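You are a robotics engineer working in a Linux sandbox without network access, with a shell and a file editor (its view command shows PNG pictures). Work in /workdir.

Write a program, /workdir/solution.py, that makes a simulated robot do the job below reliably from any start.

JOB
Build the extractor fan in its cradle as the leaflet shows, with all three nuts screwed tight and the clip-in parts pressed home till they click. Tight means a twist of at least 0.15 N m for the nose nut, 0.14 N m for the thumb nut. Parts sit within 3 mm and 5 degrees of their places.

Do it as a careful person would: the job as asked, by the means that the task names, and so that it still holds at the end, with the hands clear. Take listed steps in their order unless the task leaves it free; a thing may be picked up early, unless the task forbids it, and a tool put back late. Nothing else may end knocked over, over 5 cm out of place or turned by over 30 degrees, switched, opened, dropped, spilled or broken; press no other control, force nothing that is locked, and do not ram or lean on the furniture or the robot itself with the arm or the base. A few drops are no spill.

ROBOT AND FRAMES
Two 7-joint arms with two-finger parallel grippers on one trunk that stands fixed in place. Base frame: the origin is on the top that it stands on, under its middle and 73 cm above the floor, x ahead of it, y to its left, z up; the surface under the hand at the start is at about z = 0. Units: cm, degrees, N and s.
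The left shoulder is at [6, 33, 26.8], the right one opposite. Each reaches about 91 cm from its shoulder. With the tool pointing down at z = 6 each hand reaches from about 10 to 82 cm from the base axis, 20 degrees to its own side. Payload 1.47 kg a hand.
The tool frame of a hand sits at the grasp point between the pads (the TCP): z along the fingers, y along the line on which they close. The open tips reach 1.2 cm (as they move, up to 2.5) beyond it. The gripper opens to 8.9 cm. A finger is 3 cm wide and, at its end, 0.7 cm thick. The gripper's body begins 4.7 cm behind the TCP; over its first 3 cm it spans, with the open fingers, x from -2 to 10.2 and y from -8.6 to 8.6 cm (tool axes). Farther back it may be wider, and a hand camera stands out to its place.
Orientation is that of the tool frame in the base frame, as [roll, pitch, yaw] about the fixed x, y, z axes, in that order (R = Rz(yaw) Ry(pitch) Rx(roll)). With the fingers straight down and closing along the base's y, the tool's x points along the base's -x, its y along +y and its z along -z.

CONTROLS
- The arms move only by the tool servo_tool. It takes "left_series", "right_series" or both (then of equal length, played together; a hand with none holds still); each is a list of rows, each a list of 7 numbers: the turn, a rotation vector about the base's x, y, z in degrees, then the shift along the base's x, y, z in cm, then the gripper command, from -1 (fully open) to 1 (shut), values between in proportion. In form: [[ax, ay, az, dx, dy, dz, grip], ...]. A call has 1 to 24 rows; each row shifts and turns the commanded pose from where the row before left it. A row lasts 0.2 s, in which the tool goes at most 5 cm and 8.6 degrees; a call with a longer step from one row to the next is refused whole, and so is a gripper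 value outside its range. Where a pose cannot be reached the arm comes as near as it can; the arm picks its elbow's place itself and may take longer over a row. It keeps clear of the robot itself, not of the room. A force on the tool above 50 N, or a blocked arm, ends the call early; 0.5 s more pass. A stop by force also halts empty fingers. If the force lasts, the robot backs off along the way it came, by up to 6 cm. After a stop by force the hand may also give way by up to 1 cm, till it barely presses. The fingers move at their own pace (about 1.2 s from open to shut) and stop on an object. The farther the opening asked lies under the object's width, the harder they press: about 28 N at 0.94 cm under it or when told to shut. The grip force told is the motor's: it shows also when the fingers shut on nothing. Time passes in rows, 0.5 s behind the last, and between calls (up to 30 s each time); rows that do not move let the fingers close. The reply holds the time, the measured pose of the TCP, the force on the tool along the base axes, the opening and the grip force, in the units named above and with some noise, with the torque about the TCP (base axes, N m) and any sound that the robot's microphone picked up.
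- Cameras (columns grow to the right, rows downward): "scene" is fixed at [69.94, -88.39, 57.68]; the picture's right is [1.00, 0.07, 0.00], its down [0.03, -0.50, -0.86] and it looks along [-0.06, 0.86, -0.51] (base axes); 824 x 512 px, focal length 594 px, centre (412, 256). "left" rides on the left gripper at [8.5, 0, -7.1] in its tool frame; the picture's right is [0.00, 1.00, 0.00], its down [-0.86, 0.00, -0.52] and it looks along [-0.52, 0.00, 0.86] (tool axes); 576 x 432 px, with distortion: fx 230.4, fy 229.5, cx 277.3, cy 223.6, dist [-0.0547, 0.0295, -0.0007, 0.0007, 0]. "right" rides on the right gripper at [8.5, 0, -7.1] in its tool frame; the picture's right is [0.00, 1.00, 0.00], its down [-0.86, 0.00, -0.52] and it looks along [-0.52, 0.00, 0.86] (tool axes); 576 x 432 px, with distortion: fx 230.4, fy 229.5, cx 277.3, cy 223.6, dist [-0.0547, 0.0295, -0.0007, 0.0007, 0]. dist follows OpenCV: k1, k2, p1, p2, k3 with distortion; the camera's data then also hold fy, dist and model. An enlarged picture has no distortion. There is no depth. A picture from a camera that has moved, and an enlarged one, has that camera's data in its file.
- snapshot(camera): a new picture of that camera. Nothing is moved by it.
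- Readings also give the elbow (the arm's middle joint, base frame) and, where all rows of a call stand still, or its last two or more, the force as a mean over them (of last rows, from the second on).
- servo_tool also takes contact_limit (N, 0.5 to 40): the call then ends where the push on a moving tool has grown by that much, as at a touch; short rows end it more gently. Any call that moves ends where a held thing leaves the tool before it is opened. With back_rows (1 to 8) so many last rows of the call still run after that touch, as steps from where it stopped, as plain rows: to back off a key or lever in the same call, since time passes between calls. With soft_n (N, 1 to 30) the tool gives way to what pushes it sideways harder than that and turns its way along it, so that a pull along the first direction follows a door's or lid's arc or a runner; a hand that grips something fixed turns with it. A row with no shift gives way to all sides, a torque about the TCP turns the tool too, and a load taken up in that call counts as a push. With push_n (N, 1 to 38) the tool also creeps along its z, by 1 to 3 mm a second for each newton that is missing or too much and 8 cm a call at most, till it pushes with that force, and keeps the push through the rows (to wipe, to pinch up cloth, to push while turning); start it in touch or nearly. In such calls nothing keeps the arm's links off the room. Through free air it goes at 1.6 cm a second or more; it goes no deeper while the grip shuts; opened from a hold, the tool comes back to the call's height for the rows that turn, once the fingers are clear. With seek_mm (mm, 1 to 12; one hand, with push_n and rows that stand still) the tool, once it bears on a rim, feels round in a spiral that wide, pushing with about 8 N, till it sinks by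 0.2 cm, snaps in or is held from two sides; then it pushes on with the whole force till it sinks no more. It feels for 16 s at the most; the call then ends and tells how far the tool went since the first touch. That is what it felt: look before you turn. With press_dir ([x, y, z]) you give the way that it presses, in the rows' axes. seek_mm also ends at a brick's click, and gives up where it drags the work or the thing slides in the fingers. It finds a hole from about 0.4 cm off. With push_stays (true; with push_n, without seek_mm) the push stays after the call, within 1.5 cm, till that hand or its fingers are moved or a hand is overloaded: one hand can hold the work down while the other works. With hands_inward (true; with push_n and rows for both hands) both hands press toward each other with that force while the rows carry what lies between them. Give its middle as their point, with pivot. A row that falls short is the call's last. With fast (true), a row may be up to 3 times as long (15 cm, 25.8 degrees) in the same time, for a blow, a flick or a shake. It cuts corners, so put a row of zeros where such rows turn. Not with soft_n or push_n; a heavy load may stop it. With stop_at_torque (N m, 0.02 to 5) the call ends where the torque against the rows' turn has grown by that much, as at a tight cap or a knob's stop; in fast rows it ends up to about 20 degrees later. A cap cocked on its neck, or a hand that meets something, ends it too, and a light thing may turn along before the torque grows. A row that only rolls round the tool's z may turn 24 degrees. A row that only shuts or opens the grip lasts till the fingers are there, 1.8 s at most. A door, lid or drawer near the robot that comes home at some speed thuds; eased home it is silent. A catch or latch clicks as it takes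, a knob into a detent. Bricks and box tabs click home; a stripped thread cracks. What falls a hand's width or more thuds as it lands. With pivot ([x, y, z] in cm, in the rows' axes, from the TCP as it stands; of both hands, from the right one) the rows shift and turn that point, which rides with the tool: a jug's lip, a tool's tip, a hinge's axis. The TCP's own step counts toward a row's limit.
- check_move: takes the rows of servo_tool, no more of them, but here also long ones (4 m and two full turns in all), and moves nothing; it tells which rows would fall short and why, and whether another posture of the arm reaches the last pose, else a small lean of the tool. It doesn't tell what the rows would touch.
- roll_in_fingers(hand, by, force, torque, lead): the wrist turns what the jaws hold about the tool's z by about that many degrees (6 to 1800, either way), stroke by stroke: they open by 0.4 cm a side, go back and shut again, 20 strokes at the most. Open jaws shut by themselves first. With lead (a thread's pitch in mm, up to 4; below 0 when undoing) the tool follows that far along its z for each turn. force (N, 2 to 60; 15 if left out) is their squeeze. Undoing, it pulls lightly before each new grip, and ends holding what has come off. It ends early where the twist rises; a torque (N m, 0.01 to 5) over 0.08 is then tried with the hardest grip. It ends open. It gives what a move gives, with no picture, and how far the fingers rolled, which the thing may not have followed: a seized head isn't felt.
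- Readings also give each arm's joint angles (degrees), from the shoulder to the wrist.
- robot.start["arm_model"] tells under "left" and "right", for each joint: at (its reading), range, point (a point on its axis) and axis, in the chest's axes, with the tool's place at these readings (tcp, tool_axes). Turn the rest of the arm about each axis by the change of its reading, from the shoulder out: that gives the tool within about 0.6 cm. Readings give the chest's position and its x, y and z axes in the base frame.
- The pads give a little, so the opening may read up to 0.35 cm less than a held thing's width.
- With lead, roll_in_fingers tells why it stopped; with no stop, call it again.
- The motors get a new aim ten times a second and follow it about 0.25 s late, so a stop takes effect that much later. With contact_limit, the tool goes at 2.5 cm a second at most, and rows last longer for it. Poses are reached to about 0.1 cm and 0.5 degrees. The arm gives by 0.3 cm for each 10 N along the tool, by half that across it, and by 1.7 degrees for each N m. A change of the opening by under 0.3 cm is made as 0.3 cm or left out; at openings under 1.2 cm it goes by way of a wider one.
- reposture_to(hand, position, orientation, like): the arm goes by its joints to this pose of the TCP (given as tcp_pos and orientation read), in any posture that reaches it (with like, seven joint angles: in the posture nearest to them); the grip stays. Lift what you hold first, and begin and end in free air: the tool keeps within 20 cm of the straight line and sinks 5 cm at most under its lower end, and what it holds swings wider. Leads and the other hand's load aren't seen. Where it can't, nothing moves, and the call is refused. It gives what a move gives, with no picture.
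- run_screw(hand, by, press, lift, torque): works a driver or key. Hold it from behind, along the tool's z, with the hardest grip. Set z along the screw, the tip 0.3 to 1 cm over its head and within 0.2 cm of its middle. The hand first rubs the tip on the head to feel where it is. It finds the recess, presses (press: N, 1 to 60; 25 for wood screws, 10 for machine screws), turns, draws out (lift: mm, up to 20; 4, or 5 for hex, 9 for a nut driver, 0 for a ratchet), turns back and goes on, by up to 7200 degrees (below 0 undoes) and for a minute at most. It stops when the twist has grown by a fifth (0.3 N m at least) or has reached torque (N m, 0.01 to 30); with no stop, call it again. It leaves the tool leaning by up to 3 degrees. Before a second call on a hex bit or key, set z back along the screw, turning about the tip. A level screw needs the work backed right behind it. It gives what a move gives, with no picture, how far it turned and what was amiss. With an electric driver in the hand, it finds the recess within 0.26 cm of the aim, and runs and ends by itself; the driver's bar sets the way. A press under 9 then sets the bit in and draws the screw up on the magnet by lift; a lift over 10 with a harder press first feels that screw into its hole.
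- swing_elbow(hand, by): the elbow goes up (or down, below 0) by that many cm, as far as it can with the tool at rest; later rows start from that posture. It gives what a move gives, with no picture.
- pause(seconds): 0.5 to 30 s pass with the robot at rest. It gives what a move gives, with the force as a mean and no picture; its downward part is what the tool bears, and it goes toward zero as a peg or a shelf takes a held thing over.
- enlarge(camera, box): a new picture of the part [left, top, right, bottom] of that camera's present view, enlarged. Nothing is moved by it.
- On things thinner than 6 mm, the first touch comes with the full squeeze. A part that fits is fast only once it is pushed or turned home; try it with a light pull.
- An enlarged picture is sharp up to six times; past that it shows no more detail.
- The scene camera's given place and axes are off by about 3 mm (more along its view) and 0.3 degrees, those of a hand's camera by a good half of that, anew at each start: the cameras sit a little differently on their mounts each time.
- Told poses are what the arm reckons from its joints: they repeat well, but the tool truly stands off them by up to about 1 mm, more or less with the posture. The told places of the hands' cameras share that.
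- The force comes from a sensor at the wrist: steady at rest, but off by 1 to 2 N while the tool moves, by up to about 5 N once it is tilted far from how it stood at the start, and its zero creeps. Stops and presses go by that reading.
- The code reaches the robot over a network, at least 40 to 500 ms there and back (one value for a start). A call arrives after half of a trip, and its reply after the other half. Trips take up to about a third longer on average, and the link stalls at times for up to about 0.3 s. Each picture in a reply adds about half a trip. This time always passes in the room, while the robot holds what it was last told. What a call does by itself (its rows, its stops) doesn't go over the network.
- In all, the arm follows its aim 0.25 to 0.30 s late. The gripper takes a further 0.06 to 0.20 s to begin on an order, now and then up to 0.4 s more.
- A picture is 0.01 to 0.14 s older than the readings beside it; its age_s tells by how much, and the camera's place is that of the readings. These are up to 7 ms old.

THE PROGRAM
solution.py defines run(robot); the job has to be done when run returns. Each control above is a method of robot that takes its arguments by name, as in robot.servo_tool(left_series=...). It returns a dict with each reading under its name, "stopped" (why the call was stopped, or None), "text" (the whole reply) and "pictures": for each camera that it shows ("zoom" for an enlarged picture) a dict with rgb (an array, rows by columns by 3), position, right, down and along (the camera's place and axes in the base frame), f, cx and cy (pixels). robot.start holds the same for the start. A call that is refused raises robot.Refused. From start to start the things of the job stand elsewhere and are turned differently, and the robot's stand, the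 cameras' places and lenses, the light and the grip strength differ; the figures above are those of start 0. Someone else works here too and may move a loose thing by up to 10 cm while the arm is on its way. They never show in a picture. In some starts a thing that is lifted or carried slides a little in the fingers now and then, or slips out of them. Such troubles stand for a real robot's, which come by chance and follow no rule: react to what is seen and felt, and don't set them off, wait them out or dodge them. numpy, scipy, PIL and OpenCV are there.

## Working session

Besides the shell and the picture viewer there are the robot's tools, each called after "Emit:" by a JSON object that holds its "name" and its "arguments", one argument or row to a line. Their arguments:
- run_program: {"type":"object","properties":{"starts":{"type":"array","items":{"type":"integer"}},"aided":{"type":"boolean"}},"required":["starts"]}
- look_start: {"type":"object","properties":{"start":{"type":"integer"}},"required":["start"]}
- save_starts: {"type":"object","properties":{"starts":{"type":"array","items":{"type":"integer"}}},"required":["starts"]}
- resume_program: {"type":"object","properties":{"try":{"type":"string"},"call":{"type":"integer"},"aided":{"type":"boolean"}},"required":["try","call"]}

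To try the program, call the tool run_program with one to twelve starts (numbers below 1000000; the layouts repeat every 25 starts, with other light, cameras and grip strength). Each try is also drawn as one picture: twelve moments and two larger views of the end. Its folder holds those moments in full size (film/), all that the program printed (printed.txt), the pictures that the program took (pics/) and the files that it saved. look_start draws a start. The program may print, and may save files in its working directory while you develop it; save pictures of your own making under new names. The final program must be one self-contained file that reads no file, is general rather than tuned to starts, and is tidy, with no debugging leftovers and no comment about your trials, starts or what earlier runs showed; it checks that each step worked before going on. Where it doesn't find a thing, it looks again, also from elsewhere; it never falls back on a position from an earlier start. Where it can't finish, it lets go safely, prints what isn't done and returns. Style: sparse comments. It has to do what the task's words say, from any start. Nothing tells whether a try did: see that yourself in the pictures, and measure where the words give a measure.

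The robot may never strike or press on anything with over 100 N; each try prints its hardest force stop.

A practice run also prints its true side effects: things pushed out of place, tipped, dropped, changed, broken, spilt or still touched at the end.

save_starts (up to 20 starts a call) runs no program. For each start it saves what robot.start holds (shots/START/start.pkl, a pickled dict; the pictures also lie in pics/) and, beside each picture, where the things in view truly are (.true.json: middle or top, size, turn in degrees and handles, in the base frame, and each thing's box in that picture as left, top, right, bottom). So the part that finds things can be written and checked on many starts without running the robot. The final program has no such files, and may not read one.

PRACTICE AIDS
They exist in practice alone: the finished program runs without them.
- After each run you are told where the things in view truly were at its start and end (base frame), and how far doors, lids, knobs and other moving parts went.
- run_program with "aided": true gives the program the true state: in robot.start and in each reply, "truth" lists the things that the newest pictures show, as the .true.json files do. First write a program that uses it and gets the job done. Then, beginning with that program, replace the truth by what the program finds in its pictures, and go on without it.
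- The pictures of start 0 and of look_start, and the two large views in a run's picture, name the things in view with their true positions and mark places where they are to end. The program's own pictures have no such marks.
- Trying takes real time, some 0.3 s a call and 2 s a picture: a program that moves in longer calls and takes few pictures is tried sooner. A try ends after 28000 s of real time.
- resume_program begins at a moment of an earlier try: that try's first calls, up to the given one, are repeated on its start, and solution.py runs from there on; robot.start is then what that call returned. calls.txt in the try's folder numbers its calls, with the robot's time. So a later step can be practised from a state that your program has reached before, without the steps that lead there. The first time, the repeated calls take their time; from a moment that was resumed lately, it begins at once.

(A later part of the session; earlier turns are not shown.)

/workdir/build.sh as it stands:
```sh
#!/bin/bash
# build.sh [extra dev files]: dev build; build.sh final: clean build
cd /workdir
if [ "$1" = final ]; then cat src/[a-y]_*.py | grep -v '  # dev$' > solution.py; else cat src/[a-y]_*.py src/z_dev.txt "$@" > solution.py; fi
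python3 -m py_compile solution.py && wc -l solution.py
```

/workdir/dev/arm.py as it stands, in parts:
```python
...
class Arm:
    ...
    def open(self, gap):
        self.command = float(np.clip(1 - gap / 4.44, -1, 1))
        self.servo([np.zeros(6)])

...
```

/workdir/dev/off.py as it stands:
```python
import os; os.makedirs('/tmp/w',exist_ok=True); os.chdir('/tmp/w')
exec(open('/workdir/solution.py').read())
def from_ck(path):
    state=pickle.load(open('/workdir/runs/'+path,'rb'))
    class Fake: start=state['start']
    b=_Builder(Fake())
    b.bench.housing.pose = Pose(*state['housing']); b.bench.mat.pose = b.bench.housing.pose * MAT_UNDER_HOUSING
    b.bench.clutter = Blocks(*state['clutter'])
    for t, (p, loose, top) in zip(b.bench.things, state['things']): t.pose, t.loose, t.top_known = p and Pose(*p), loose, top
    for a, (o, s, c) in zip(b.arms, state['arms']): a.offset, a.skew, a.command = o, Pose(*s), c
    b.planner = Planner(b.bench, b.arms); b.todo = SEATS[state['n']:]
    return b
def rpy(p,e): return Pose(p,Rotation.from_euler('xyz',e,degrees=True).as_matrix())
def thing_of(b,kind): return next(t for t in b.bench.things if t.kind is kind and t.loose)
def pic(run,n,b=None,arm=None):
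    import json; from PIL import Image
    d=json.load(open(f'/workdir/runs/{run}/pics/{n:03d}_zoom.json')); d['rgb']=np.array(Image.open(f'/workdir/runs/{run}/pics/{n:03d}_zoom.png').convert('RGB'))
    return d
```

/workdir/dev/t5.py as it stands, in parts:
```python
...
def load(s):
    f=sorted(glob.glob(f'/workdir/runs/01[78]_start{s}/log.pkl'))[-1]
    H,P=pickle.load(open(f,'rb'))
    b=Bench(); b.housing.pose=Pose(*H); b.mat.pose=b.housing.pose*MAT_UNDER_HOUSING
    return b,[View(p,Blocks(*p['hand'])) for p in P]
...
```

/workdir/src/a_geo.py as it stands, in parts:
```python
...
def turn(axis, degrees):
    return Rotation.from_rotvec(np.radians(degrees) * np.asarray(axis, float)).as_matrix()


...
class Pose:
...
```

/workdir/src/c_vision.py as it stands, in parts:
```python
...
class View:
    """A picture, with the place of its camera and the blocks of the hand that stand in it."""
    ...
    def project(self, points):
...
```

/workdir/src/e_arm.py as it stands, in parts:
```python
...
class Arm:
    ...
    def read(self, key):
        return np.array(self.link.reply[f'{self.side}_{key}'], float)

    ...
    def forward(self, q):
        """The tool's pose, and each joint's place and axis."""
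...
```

View /tmp/m.png

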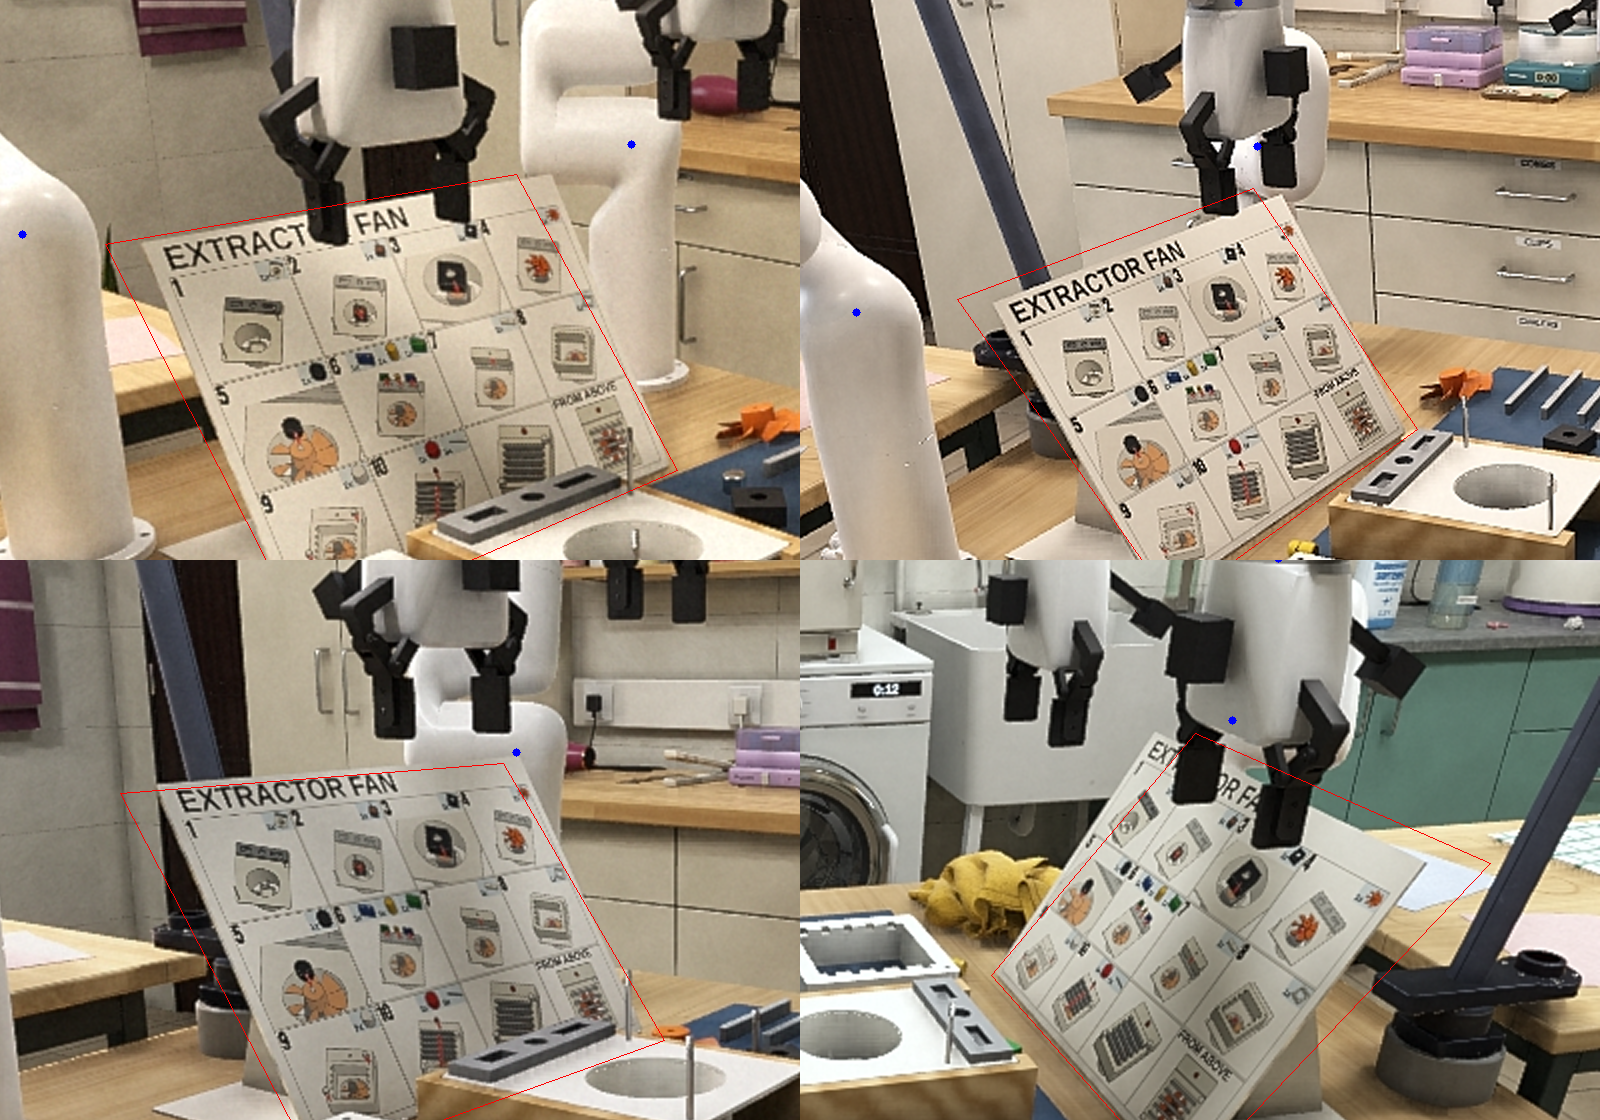

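```bash
cd /workdir && grep -n -B6 -A8 "upper arm\|blocked" runs/024_start35/log.txt | cut -c1-260 | head -60; echo ------; grep -n -B4 -A4 "upper arm\|blocked" runs/024_start26/log.txt | cut -c1-260 | head -80; ls runs/024_start35 | head -40; head -30 runs/024_start35/calls.txt | cut -c1-200
```

```text
87-  confirm timer module 0.94 [ 56.07 -49.58   1.8 ] [ 90.   -0.  -37.8] [ 0.03 -0.06  0.  ]
88-  top 0
89-t=469 timer module right slack 0.6 lean 55 -> [ 55.28 -50.51   1.2 ] [  0.    0.  -97.8]
90-  confirm timer module 0.89 [ 56.12 -49.51   1.8 ] [ 90.    0.  -37.7] [0.05 0.08 0.  ]
91-  top 0
92-  took timer module right 3.59 3.6
93:    stopped: servo_tool stopped in row 2 (right hand): the arm was blocked (upper arm on something outside); the commanded pose is now the measured one
94-TROUBLE the right arm was stopped on its way
95:    stopped: servo_tool stopped in row 3 (right hand): the arm was blocked (upper arm on something outside); the commanded pose is now the measured one
96-TROUBLE the right arm was stopped on its way
97:    stopped: servo_tool stopped in row 3 (right hand): the arm was blocked (upper arm on something outside); the commanded pose is now the measured one
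98-TROUBLE the right arm was stopped on its way
99-  hold 0.9 [-0.16  0.01 -0.  ] [-0.   0.2  0.1] | slid 0.9 [-0.08  0.02 -0.09] [ 0.2 -0.1  0.2]
100:    stopped: servo_tool stopped in row 5 (right hand): the arm was blocked (upper arm on something outside); the commanded pose is now the measured one
101-  down [ 0.18 -0.03  0.55]
102:    stopped: servo_tool stopped in row 2 (right hand): the arm was blocked (upper arm on something outside); the commanded pose is now the measured one
103:    stopped: servo_tool stopped in row 2 (right hand): the arm was blocked (upper arm on something outside); the commanded pose is now the measured one
104:    stopped: servo_tool stopped in row 2 (right hand): the arm was blocked (upper arm on something outside); the commanded pose is now the measured one
105-  confirm timer module 0.88 [ 55.72 -50.51   1.2 ] [   0.    -0.  -135.4] [ 0.25  0.04 -0.  ]
106-  top 0
107-t=505 timer module right slack 0.6 lean 0 -> None
108-  confirm timer module 0.91 [ 55.77 -50.61   1.2 ] [  -0.    0. -137.] [ 0.06 -0.1   0.  ]
109-  top 1
110-  took timer module right 1.21 1.2
111-  hold 0.83 [ 0.03 -0.03  0.  ] [-0.1  0.1  0.1] | slid 0.87 [-0.   -0.01  0.04] [ 0.2 -0.  -0.9]
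112-  base 0.86 [ 0.13 -0.01 -0.01] [-0.08 -0.14 -0.05]
------
211-  confirm terminal block 0.91 [ 44.56 -44.44   1.99] [ 90.   -0.  -11.8] [-0.05  0.13 -0.  ]
212-  top 1
213-  took terminal block right 2.99 3.0
214-refused [ 49.81 -47.92  12.  ] [180.  -55.   78.3]
215:    stopped: servo_tool stopped in row 24 (right hand): the arm was blocked (upper arm on something outside); the commanded pose is now the measured one
216-TROUBLE the right arm was stopped on its way
217:    stopped: servo_tool stopped in row 2 (right hand): the arm was blocked (upper arm on something outside); the commanded pose is now the measured one
218-TROUBLE the right arm was stopped on its way
219:    stopped: servo_tool stopped in row 2 (right hand): the arm was blocked (upper arm on something outside); the commanded pose is now the measured one
220-TROUBLE the right arm was stopped on its way
221:    stopped: servo_tool stopped in row 2 (right hand): the arm was blocked (upper arm on something outside); the commanded pose is now the measured one
222-TROUBLE the right arm was stopped on its way
223-refused [ 53.58 -47.96  28.  ] [180.  -55.   96.3]
224-  hold 0.86 [-0.04  0.09 -0.  ] [-0.  -0.2  0.1] | slid 0.89 [-0.17  0.06  0.18] [ 0.1 -1.2  0. ]
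225:    stopped: servo_tool stopped in row 3 (right hand): the arm was blocked (upper arm on something outside); the commanded pose is now the measured one
226-  down [-4.34  0.12 11.95]
227-    ['heard: thud']
228-  confirm terminal block 0.32 [ 49.79 -45.72  13.14] [  11.2   14.7 -174.3] [-0.04 -0.23  0.  ]
229-TROUBLE the terminal block is not where it was
calls.txt
ck00.pkl
ck01.pkl
ck02.pkl
ck03.pkl
ck04.pkl
ck05.pkl
ck06.pkl
ck07.pkl
ck08.pkl
ck09.pkl
ck10.pkl
ck11.pkl
ck12.pkl
ck13.pkl
ck14.pkl
ck15.pkl
ck16.pkl
film
film.png
k001_hold_motor.jpg
k002_base_housing.jpg
k003_hold_motor.jpg
k004_base_housing.jpg
k005_verify_motor.jpg
k006_hold_hood.jpg
k007_base_housing.jpg
k008_verify_hood.jpg
k009_hold_impeller.jpg
k010_hold_impeller.jpg
k011_base_housing.jpg
k012_verify_impeller.jpg
k013_hold_nut.jpg
k014_base_housing.jpg
k015_verify_nut.jpg
k016_hold_module.jpg
k017_hold_module.jpg
k018_hold_module.jpg
k019_base_housing.jpg
k020_verify_module.jpg
1 5.2 s reposture_to
2 7.9 s reposture_to
3 8.1 s enlarge
4 11.0 s reposture_to
5 11.1 s enlarge
6 13.2 s reposture_to
7 13.3 s enlarge
8 16.1 s reposture_to
9 16.2 s enlarge
10 21.4 s reposture_to
11 24.2 s reposture_to
12 24.3 s enlarge
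13 27.2 s reposture_to
14 27.3 s enlarge
15 29.3 s reposture_to
16 29.4 s enlarge
17 32.2 s reposture_to
18 32.3 s enlarge
19 35.6 s reposture_to
20 35.7 s enlarge
21 39.6 s reposture_to
22 39.8 s enlarge
23 43.6 s reposture_to
24 43.7 s enlarge
25 47.5 s reposture_to
26 47.6 s enlarge
27 51.0 s reposture_to
28 51.1 s enlarge
29 53.7 s reposture_to
30 53.9 s enlarge
```

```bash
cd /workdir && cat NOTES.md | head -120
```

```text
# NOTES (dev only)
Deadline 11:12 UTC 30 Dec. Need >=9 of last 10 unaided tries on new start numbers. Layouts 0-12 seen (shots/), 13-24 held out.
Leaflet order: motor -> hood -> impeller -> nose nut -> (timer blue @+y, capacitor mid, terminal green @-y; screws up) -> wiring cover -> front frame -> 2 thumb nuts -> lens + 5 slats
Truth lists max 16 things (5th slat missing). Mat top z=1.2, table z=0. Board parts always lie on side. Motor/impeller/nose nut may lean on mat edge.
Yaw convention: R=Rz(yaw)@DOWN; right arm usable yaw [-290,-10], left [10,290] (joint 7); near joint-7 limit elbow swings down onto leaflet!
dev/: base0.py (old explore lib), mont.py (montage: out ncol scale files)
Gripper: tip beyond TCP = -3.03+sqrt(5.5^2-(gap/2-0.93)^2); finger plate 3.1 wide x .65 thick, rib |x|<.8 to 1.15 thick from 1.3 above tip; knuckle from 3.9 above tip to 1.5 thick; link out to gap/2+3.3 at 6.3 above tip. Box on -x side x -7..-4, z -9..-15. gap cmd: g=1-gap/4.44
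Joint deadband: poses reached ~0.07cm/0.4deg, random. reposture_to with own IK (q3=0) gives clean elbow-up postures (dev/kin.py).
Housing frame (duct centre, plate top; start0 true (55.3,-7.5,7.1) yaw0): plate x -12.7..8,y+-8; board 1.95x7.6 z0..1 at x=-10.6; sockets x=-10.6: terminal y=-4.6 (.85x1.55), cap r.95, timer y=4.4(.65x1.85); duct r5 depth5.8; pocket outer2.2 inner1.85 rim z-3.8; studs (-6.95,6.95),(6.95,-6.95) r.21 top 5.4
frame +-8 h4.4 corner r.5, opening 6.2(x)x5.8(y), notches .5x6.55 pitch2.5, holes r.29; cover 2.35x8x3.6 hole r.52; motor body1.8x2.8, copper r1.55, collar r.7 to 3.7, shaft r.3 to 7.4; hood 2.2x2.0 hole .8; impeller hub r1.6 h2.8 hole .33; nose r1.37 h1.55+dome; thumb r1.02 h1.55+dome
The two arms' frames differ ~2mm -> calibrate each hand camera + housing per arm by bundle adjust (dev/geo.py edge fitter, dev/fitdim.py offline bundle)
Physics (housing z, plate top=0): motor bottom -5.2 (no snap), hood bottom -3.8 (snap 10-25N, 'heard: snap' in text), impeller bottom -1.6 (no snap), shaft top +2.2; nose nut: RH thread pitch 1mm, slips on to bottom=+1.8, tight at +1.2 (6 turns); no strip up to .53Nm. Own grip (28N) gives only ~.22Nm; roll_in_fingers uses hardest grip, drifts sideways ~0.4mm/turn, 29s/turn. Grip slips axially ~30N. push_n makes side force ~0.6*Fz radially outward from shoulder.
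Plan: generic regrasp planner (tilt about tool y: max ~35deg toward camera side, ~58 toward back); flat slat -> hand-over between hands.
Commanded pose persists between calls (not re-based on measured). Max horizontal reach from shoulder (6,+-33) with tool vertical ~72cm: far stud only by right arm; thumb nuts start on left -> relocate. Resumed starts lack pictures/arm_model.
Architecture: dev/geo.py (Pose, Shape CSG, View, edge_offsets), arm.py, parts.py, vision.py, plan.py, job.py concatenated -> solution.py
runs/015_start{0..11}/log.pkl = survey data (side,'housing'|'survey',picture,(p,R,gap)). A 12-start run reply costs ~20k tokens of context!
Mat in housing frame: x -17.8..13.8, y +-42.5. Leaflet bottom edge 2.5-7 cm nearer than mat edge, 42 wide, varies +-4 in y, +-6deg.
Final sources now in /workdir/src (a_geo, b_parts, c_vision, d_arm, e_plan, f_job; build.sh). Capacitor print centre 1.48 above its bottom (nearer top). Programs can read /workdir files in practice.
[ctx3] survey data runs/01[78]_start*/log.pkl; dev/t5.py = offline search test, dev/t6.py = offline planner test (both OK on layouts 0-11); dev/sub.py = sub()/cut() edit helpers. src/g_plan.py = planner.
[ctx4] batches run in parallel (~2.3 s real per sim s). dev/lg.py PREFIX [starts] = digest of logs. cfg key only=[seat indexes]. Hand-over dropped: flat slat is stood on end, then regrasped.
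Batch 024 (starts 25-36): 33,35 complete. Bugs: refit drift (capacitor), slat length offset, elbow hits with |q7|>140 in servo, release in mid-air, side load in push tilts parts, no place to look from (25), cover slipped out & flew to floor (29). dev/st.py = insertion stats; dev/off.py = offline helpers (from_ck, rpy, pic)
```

```bash
cd /workdir && grep -n "== step 4\|== step 5" runs/024_start35/log.txt; awk '$2>465 && $2<506' runs/024_start35/calls.txt | cut -c1-150; cat dev/e12.py; ls runs | tail -20
```

```text
78:== step 4 timer module call 268 t=436
121:== step 5 capacitor call 349 t=552
287 466.2 s servo_tool
288 467.5 s servo_tool
289 469.2 s servo_tool
290 469.3 s enlarge
291 470.7 s servo_tool
292 471.6 s servo_tool
293 475.4 s reposture_to
294 476.5 s servo_tool
295 476.6 s enlarge
296 479.2 s servo_tool
297 480.8 s servo_tool
298 482.3 s servo_tool
299 484.5 s servo_tool
300 485.6 s servo_tool
301 489.5 s reposture_to
302 490.8 s servo_tool
303 491.6 s servo_tool
304 492.8 s servo_tool
305 493.6 s servo_tool
306 494.8 s servo_tool
307 495.6 s servo_tool
308 497.3 s servo_tool
309 497.5 s enlarge
310 499.1 s servo_tool
311 500.6 s servo_tool
312 501.9 s servo_tool
313 502.9 s servo_tool
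314 503.9 s servo_tool
315 504.8 s servo_tool
316 504.9 s enlarge
def run(robot):
    b=_Builder(robot); b.find_station(); H=b.bench.housing.pose
    for arm in b.arms:
        arm.set_gap(0)
        for spot in ([-10.6,1.8,1],[6.5,0,0]):
            tool=Pose(H(spot)+tip_reach(0)*Z, turn(Z,arm.sign*130)@DOWN)
            if arm.solve(tool) is None: continue
            b.go(arm,tool.shifted(3*Z)); inward=unit((arm.shoulder-tool.p)*[1,1,0])
            for slant in (0,0.25,0.5):
                arm.move(tool.shifted(0.4*Z)); arm.shift(-0.8*Z,0.1,contact_limit=2); p=arm.pose
                arm.shift(1.6*(slant*inward-Z),0.12); f=arm.read('ft_force'); d=arm.pose.p-p.p
                note(arm.side,spot,slant,'F in/z',round(f@inward,1),round(f[2],1),'across',round(f@np.cross(Z,inward),1),'drift in/z',round(d@inward,2),round(d[2],2),'tilt',round(np.degrees(length(turn_between(p.R,arm.pose.R))),1))
                arm.withdraw(tool.shifted(0.8*Z))
    arm=b.arms[1]; arm.set_gap(3)
    for lean,p in ((0,[55,-45,16]),(-55,[52,-48,14]),(35,[52,-45,16])):
        for yaw in range(0,360,12):
            P=Pose(p,turn(Z,yaw)@turn(Y,-lean)@DOWN); q=arm.solve(P)
            if q is None or (abs(q[6])<100 and yaw%60): continue
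            try: b.go(arm,P)
            except Trouble as t: note(t); continue
            q0=arm.read('joint angles'); out=[]
            for k in (1,-1,1):
                ok=arm.shift(3*k*Z,0.25); out.append(round(float(arm.read('joint angles')[2])))
                if not ok or abs(out[-1])>30: break
            note(lean,yaw,np.round(q0),out,arm.read('elbow'))
022_start3
023_start0
023_start1
023_start11
023_start2
023_start5
023_start8
024_start25
024_start26
024_start27
024_start28
024_start29
024_start30
024_start31
024_start32
024_start33
024_start34
024_start35
024_start36
025_start3
```

```bash
cd /workdir && cat > dev/e13.py <<'EOF'
def run(robot):
    def show_all(r, tag):
        print(tag, {k: r[k] for k in r if k.startswith('right_') and k.split('_',1)[1] in ('tcp_pos','orientation','joint angles','elbow','ft_force')}, r.get('stopped'))
    r = robot.pause(seconds=0.5); show_all(r, 'a')
    robot.snapshot(camera='scene'); robot.snapshot(camera='left')
    for k in range(4):
        r = robot.servo_tool(right_series=[[0,0,0,0,0,-1,1]]*2); show_all(r, k); print(r['text'][:300])
        if r['stopped']: break
    robot.snapshot(camera='scene')
    robot.enlarge(camera='scene', box=[0,0,412,256])
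    r = robot.reposture_to(hand='left', position=[40,5,38], orientation=[180,50,-60]); print(r['text'][:300])
    robot.snapshot(camera='left')
EOF
./build.sh dev/e13.py
```

```text
1683 solution.py
```

Emit:
{"name": "resume_program", "arguments": {
  "try": "024_start35",
  "call": 301
}}

```text
start 35: the program crashed; ended at 495 s after 9 calls; force stops 0; side effects: xf timer is still touched; extractor kit leaflet is still touched; picture: runs/026_start35/film.png
truly, at the start (base frame, cm): fan motor middle [62.8, 7.2, 4.9], turned -154.0 degrees; impeller middle [30.4, 25.9, 2.2], turned -31.0 degrees; front frame middle [42.9, -30.2, 3.4], turned 0.0 degrees; motor hood middle [44.8, 8.3, 2.2], turned 134.0 degrees; nose nut middle [62.0, 15.9, 2.2], turned -87.0 degrees; terminal block middle [47.8, -44.9, 2.0], turned 107.0 degrees; capacitor middle [41.0, -46.8, 2.1], turned -60.0 degrees; timer module middle [35.5, -45.6, 1.8], turned -69.0 degrees; wiring cover middle [61.2, -37.3, 3.0], turned -88.0 degrees; pilot lens middle [51.5, -44.6, 2.0], turned 88.0 degrees; thumb nut middle [39.3, 11.6, 2.1], turned 178.0 degrees; thumb nut middle [52.5, 7.9, 2.1], turned -87.0 degrees; grille slat middle [57.3, 22.5, 2.0], turned 90.0 degrees; grille slat middle [52.8, 22.5, 2.0], turned 90.0 degrees; grille slat middle [48.3, 22.5, 2.0], turned 90.0 degrees; grille slat middle [43.8, 22.5, 2.0], turned 90.0 degrees
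truly, at the end (base frame, cm): impeller middle [50.3, -12.6, 6.9], turned -115.0 degrees; front frame middle [42.9, -30.2, 3.4], turned 0.0 degrees; motor hood middle [50.3, -12.5, 4.3], turned 0.0 degrees; nose nut middle [50.3, -12.5, 9.2], turned -165.0 degrees; terminal block middle [47.8, -44.9, 2.0], turned 107.0 degrees; timer module middle [55.6, -50.6, 5.6], turned -98.0 degrees; wiring cover middle [61.2, -37.3, 3.0], turned -88.0 degrees; pilot lens middle [51.5, -44.6, 2.0], turned 88.0 degrees; thumb nut middle [39.3, 11.6, 2.1], turned 178.0 degrees; thumb nut middle [52.5, 7.9, 2.1], turned -87.0 degrees; grille slat middle [57.3, 22.5, 2.0], turned 90.0 degrees; grille slat middle [52.8, 22.5, 2.0], turned 90.0 degrees; grille slat middle [48.3, 22.5, 2.0], turned 90.0 degrees; grille slat middle [43.8, 22.5, 2.0], turned 90.0 degrees; grille slat middle [39.3, 22.5, 2.0], turned 90.0 degrees; small yellow t-shirt middle [19.3, -52.9, 2.8], its own corners (two of the hem, then the upper outer ends) [[25.6, -54.7, 0.2], [22.7, -46.0, 0.2], [19.7, -43.3, 0.1], [23.7, -61.1, 0.1]], the middle of its top edge [9.3, -50.8, 0.2], 20% lying open
_force': [0.5, 1.9, -0.1], 'right_joint angles': [-15.4, 57.0, -2.6, 48.4, -3.5, 109.2, -9.7], 'right_elbow': [32.4, -40.51, 38.41]} None
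0 {'right_tcp_pos': [57.83, -50.92, 10.27], 'right_orientation': [180.0, 35.0, -7.9], 'right_ft_force': [0.3, 2.1, -0.1], 'right_joint angles': [-15.4, 57.6, -2.6, 50.6, -3.4, 106.4, -9.5], 'right_elbow': [32.51, -40.61, 38.1]} None
time_s: 492.1
left_tcp_pos: [34.04, 49.99, 33.96]
left_orientation: [179.8, 0.0, -50.0]
left_ft_force: [0.1, -0.3, 0.0]
left_wrist_torque: [0.05, 0.01, 0.01]
left_finger_gap: 3.28
left_grasp_force: 0.1
left_joint angles: [-30.7, -29.1, -0.4, 125.8, -0.2, 83.5, -80.9]
left_elbow: [-2.3, 28.11, 54.99]
1 {'right_tcp_pos': [57.85, -50.89, 8.32], 'right_orientation': [-180.0, 34.9, -8.0], 'right_ft_force': [0.5, 1.9, -0.2], 'right_joint angles': [-15.4, 58.5, -2.5, 52.1, -3.4, 103.9, -9.3], 'right_elbow': [32.7, -40.59, 37.6]} None
time_s: 493.2
left_tcp_pos: [34.04, 49.99, 33.95]
left_orientation: [179.8, 0.0, -50.0]
left_ft_force: [0.2, -0.2, 0.1]
left_wrist_torque: [0.04, 0.02, 0.01]
left_finger_gap: 3.28
left_grasp_force: 0.1
left_joint angles: [-30.7, -29.1, -0.4, 125.8, -0.2, 83.5, -80.9]
left_elbow: [-2.3, 28.11, 54.99]
2 {'right_tcp_pos': [57.9, -50.9, 7.06], 'right_orientation': [179.9, 34.7, -8.1], 'right_ft_force': [0.2, 2.1, -0.1], 'right_joint angles': [-15.4, 59.2, -2.5, 53.0, -3.3, 102.2, -9.0], 'right_elbow': [32.8, -40.62, 37.31]} stopped in row 2 (right hand): the arm was blocked (upper arm on something outside); the commanded pose is now the measured one
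time_s: 494.4
left_tcp_pos: [34.03, 49.99, 33.95]
left_orientation: [179.8, 0.0, -50.0]
left_ft_force: [0.1, -0.2, 0.1]
left_wrist_torque: [0.04, 0.01, 0.01]
left_finger_gap: 3.28
left_grasp_force: 0.0
left_joint angles: [-30.7, -29.1, -0.4, 125.8, -0.2, 83.5, -80.9]
left_elbow: [-2.3, 28.11, 54.99]
Traceback (most recent call last):
  File "solution.py", line 1682, in run
    r = robot.reposture_to(hand='left', position=[40,5,38], orientation=[180,50,-60]); print(r['text'][:300])
Refused: it found no way there; nothing moved
```

```bash
cd /workdir && ls runs/026_start35/pics runs/026_start35/film | tail -30
```

```text
runs/026_start35/film:
00_0s.png
01_21s.png
02_48s.png
03_73s.png
04_114s.png
05_142s.png
06_186s.png
07_236s.png
08_298s.png
09_369s.png
10_458s.png
11_495s.png

runs/026_start35/pics:
346_scene.json
346_scene.png
347_left.json
347_left.png
351_scene.json
351_scene.png
352_zoom.json
352_zoom.png
```

View /workdir/runs/026_start35/pics/352_zoom.png

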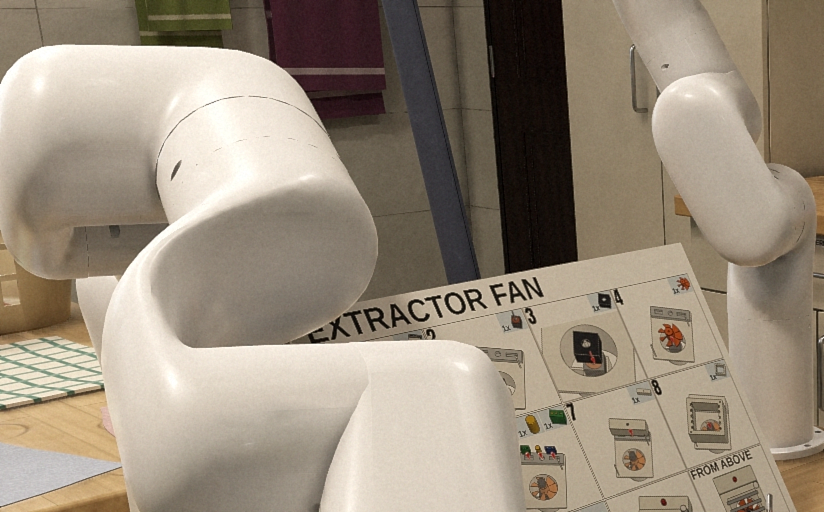

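View /workdir/runs/026_start35/pics/351_scene.png

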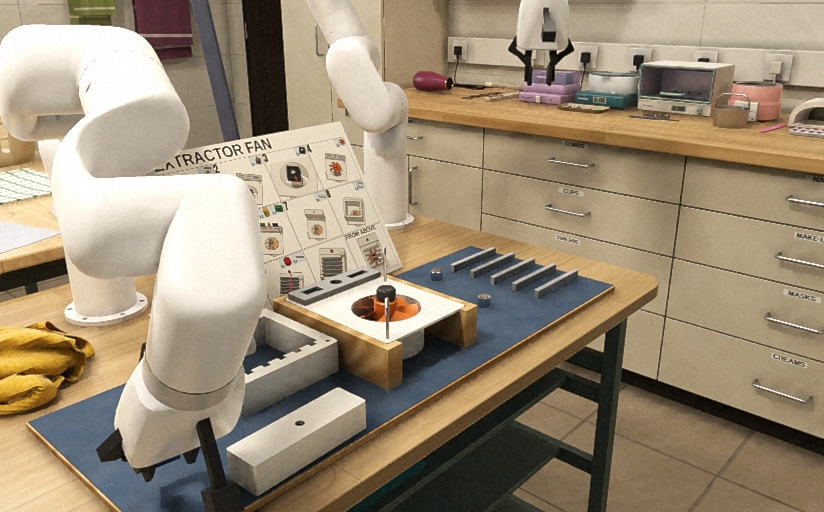

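```bash
cd /workdir && ls shots | head -30; ls shots/0 shots/0/pics; grep -il leaflet shots/*/pics/*.json shots/*/*.json 2>/dev/null | head; python3 - <<'EOF'
import json,glob
for f in sorted(glob.glob('/workdir/shots/0/pics/*true.json')):
    d=json.load(open(f)); print(f, [t.get('name') for t in (d if isinstance(d,list) else d.get('things',[]))] or list(d))
EOF
cat runs/026_start35/pics/351_scene.json; cat runs/026_start35/pics/352_zoom.json
```

```text
0
1
10
11
12
2
3
4
5
6
7
8
9
shots/0:
pics
start.pkl

shots/0/pics:
000_left.json
000_left.png
000_left.true.json
000_right.json
000_right.png
000_right.true.json
000_scene.json
000_scene.png
000_scene.true.json
/workdir/shots/0/pics/000_left.true.json ['fan motor', 'impeller', 'front frame', 'motor hood', 'nose nut', 'terminal block', 'capacitor', 'timer module', 'wiring cover', 'pilot lens', 'thumb nut', 'thumb nut', 'grille slat', 'grille slat', 'grille slat', 'grille slat']
/workdir/shots/0/pics/000_right.true.json ['fan motor', 'impeller', 'front frame', 'motor hood', 'nose nut', 'terminal block', 'capacitor', 'timer module', 'wiring cover', 'pilot lens', 'thumb nut', 'thumb nut', 'grille slat', 'grille slat', 'grille slat', 'grille slat']
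/workdir/shots/0/pics/000_scene.true.json ['fan motor', 'impeller', 'front frame', 'motor hood', 'nose nut', 'terminal block', 'capacitor', 'timer module', 'wiring cover', 'pilot lens', 'thumb nut', 'thumb nut', 'grille slat', 'grille slat', 'grille slat', 'grille slat']
{"position": [113.87, -77.54, 48.09], "right": [0.7412, 0.6713, 0.0], "down": [0.2283, -0.252, -0.9404], "along": [-0.6313, 0.697, -0.34], "f": 703.4, "cx": 412.0, "cy": 256.0, "age_s": 0.056}{"position": [113.87, -77.54, 48.09], "right": [0.7412, 0.6713, 0.0], "down": [0.2283, -0.252, -0.9404], "along": [-0.6313, 0.697, -0.34], "f": 1406.7, "cx": 824.0, "cy": 512.0, "age_s": 0.055}
```

```bash
cd /workdir && ./build.sh && cat > /tmp/a.py <<'EOF'
exec(open('/workdir/dev/off.py').read())
from PIL import Image
def load(f):
    d=json.load(open(f+'.json')); d['rgb']=np.array(Image.open(f+'.png').convert('RGB')); return View(d)
def ray(v,u): return v.cam.R@np.r_[(np.array(u)-v.centre)/v.f,1]
def at_z(v,u,z): r=ray(v,u); return v.cam.p+r*(z-v.cam.p[2])/r[2]
z=load('/workdir/runs/026_start35/pics/352_zoom'); s=load('/workdir/runs/026_start35/pics/351_scene')
for h in (0,0.5,1): print('bottom right',at_z(s,(402,271),h))
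for h in (24,25,26,27,28): print(h,'top right',at_z(z,(681,243),h),'top mid',at_z(z,(360,301),h))
b=from_ck('024_start35/ck04.pkl'); c=b.bench.clutter[:1]; print(np.round(c.corners,1))
arm=b.arms[1]; q=np.array([-15.4, 59.2, -2.5, 53.0, -3.3, 102.2, -9.0]); T,P,A=arm.forward(q); print(P,A)
ims=[]
for v in (z,s):
    im=v.image.astype(np.uint8)[:,:,::-1].copy()
    for a,qq in ((arm,q),(b.arms[0],np.array([-30.7, -29.1, -0.4, 125.8, -0.2, 83.5, -80.9]))):
        T,P,A=a.forward(qq); side=A[1]*np.sign(A[1][1]*-a.sign); al=A[2]*np.sign(A[2][2]); f=np.cross(side,al)
        for k in (4,8,12):
            t=np.linspace(0,2*np.pi,60)[:,None]
            for d in (0,13):
                pts=P[1]+k*side+d*al+5*(np.cos(t)*al+np.sin(t)*f)
                cv2.polylines(im,[np.round(v.project(pts)).astype(np.int32)],True,[(255,0,0),(0,160,0),(0,0,255)][k//4-1],1)
    ims.append(im)
cv2.imwrite('/tmp/m.png',cv2.resize(np.vstack(ims),None,fx=1.4,fy=1.4))
EOF
python3 /tmp/a.py
```

```text
1671 solution.py
bottom right [29.05 13.43 -0.  ]
bottom right [29.93 12.48  0.5 ]
bottom right [30.81 11.54  1.  ]
24 top right [ 1.33 24.07 24.  ] top mid [  3.92 -15.47  24.  ]
25 top right [ 6.   19.86 25.  ] top mid [  8.48 -18.05  25.  ]
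26 top right [10.67 15.64 26.  ] top mid [ 13.05 -20.62  26.  ]
27 top right [15.34 11.42 27.  ] top mid [ 17.61 -23.2   27.  ]
28 top right [20.01  7.2  28.  ] top mid [ 22.17 -25.78  28.  ]
[[ 25.1 -28.6  -4.9]
 [  4.8 -29.6  21.1]
 [ 22.8  14.4  -4.9]
 [  2.5  13.3  21.1]
 [ 31.7 -28.2   0.2]
 [ 11.4 -29.3  26.3]
 [ 29.4  14.7   0.2]
 [  9.2  13.7  26.3]]
[[  6.   -32.99  26.8 ]
 [  6.   -32.99  26.8 ]
 [ 30.27 -39.67  41.8 ]
 [ 32.79 -40.61  37.29]
 [ 65.91 -50.76  31.55]
 [ 65.91 -50.76  31.55]
 [ 66.37 -52.04  19.3 ]] [[ 0.    0.    1.  ]
 [ 0.27  0.96  0.  ]
 [ 0.83 -0.23  0.51]
 [ 0.29  0.96 -0.04]
 [ 0.88 -0.28 -0.38]
 [ 0.26  0.96 -0.09]
 [-0.57  0.08 -0.82]]
```

View /tmp/m.png

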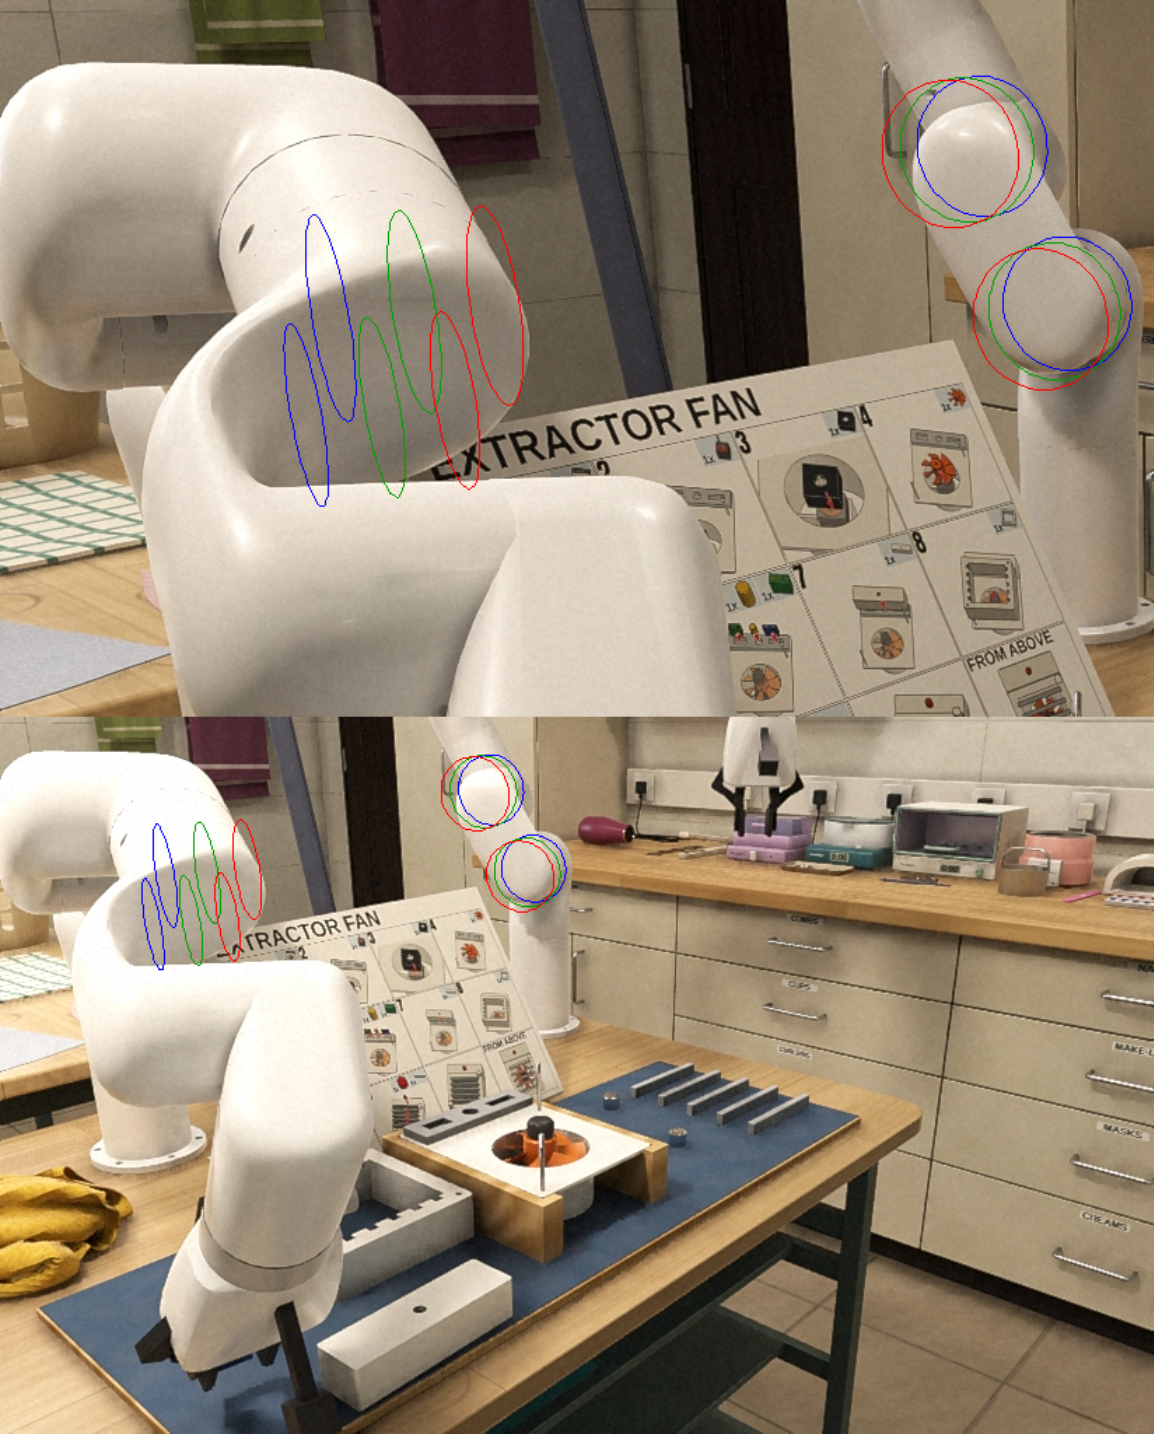

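```bash
cd /workdir && cat > /tmp/a.py <<'EOF'
exec(open('/workdir/dev/off.py').read())
ims=[]
for n in (35,26,29,25,27,28,30,31,32):
    b=from_ck(f'024_start{n}/ck00.pkl'); c=b.bench.clutter[:1]
    R=c.axes[0].T; foot=c.mid[0]-R@[-3.8,0,16.5]; P=Pose(foot,R@turn(Y,38))
    v=View(b.link.robot.start['pictures']['scene'])
    B=P*Pose([-0.6,0,0.4],turn(Y,-30))
    pts=B([[0,-21,0],[0,21,0],[0,21,30.3],[0,-21,30.3]])
    print(n,np.round(foot,1),round(P.yaw),np.round(pts[2:],1).tolist())
    im=cv2.resize(v.image.astype(np.uint8)[:,:,::-1],None,fx=2,fy=2)
    uv=(v.project(pts)+0.5)*2
    cv2.polylines(im,[np.round(uv).astype(np.int32)],True,(0,0,255),1)
    m=np.clip(uv.mean(0).astype(int),[300,240],[1648-300,1024-240]); ims.append(im[m[1]-240:m[1]+240,m[0]-300:m[0]+300])
cv2.imwrite('/tmp/m.png',np.vstack([np.hstack(ims[i:i+3]) for i in (0,3,6)]))
EOF
python3 /tmp/a.py
```

```text
35 [30.2 -6.8 -0. ] 3 [[13.4, 13.4, 26.6], [15.6, -28.5, 26.6]]
26 [32.5 -6.8 -0. ] -6 [[19.0, 15.8, 26.6], [14.6, -26.0, 26.6]]
29 [29.   2.3 -0. ] -4 [[14.8, 24.3, 26.6], [11.8, -17.6, 26.6]]
25 [ 31.8 -10.   -0. ] -1 [[16.4, 11.3, 26.6], [15.6, -30.7, 26.6]]
27 [34.2 -1.8 -0. ] 0 [[18.5, 19.2, 26.6], [18.5, -22.8, 26.6]]
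28 [32.2 -0.  -0. ] 4 [[15.1, 19.9, 26.6], [18.0, -22.0, 26.6]]
30 [31.8 -3.8 -0. ] -5 [[17.9, 18.5, 26.6], [14.2, -23.3, 26.6]]
31 [ 34.2 -10.   -0. ] -3 [[19.6, 11.8, 26.6], [17.4, -30.1, 26.6]]
32 [ 33.5 -12.8  -0. ] -1 [[18.1, 8.5, 26.6], [17.4, -33.5, 26.6]]
```

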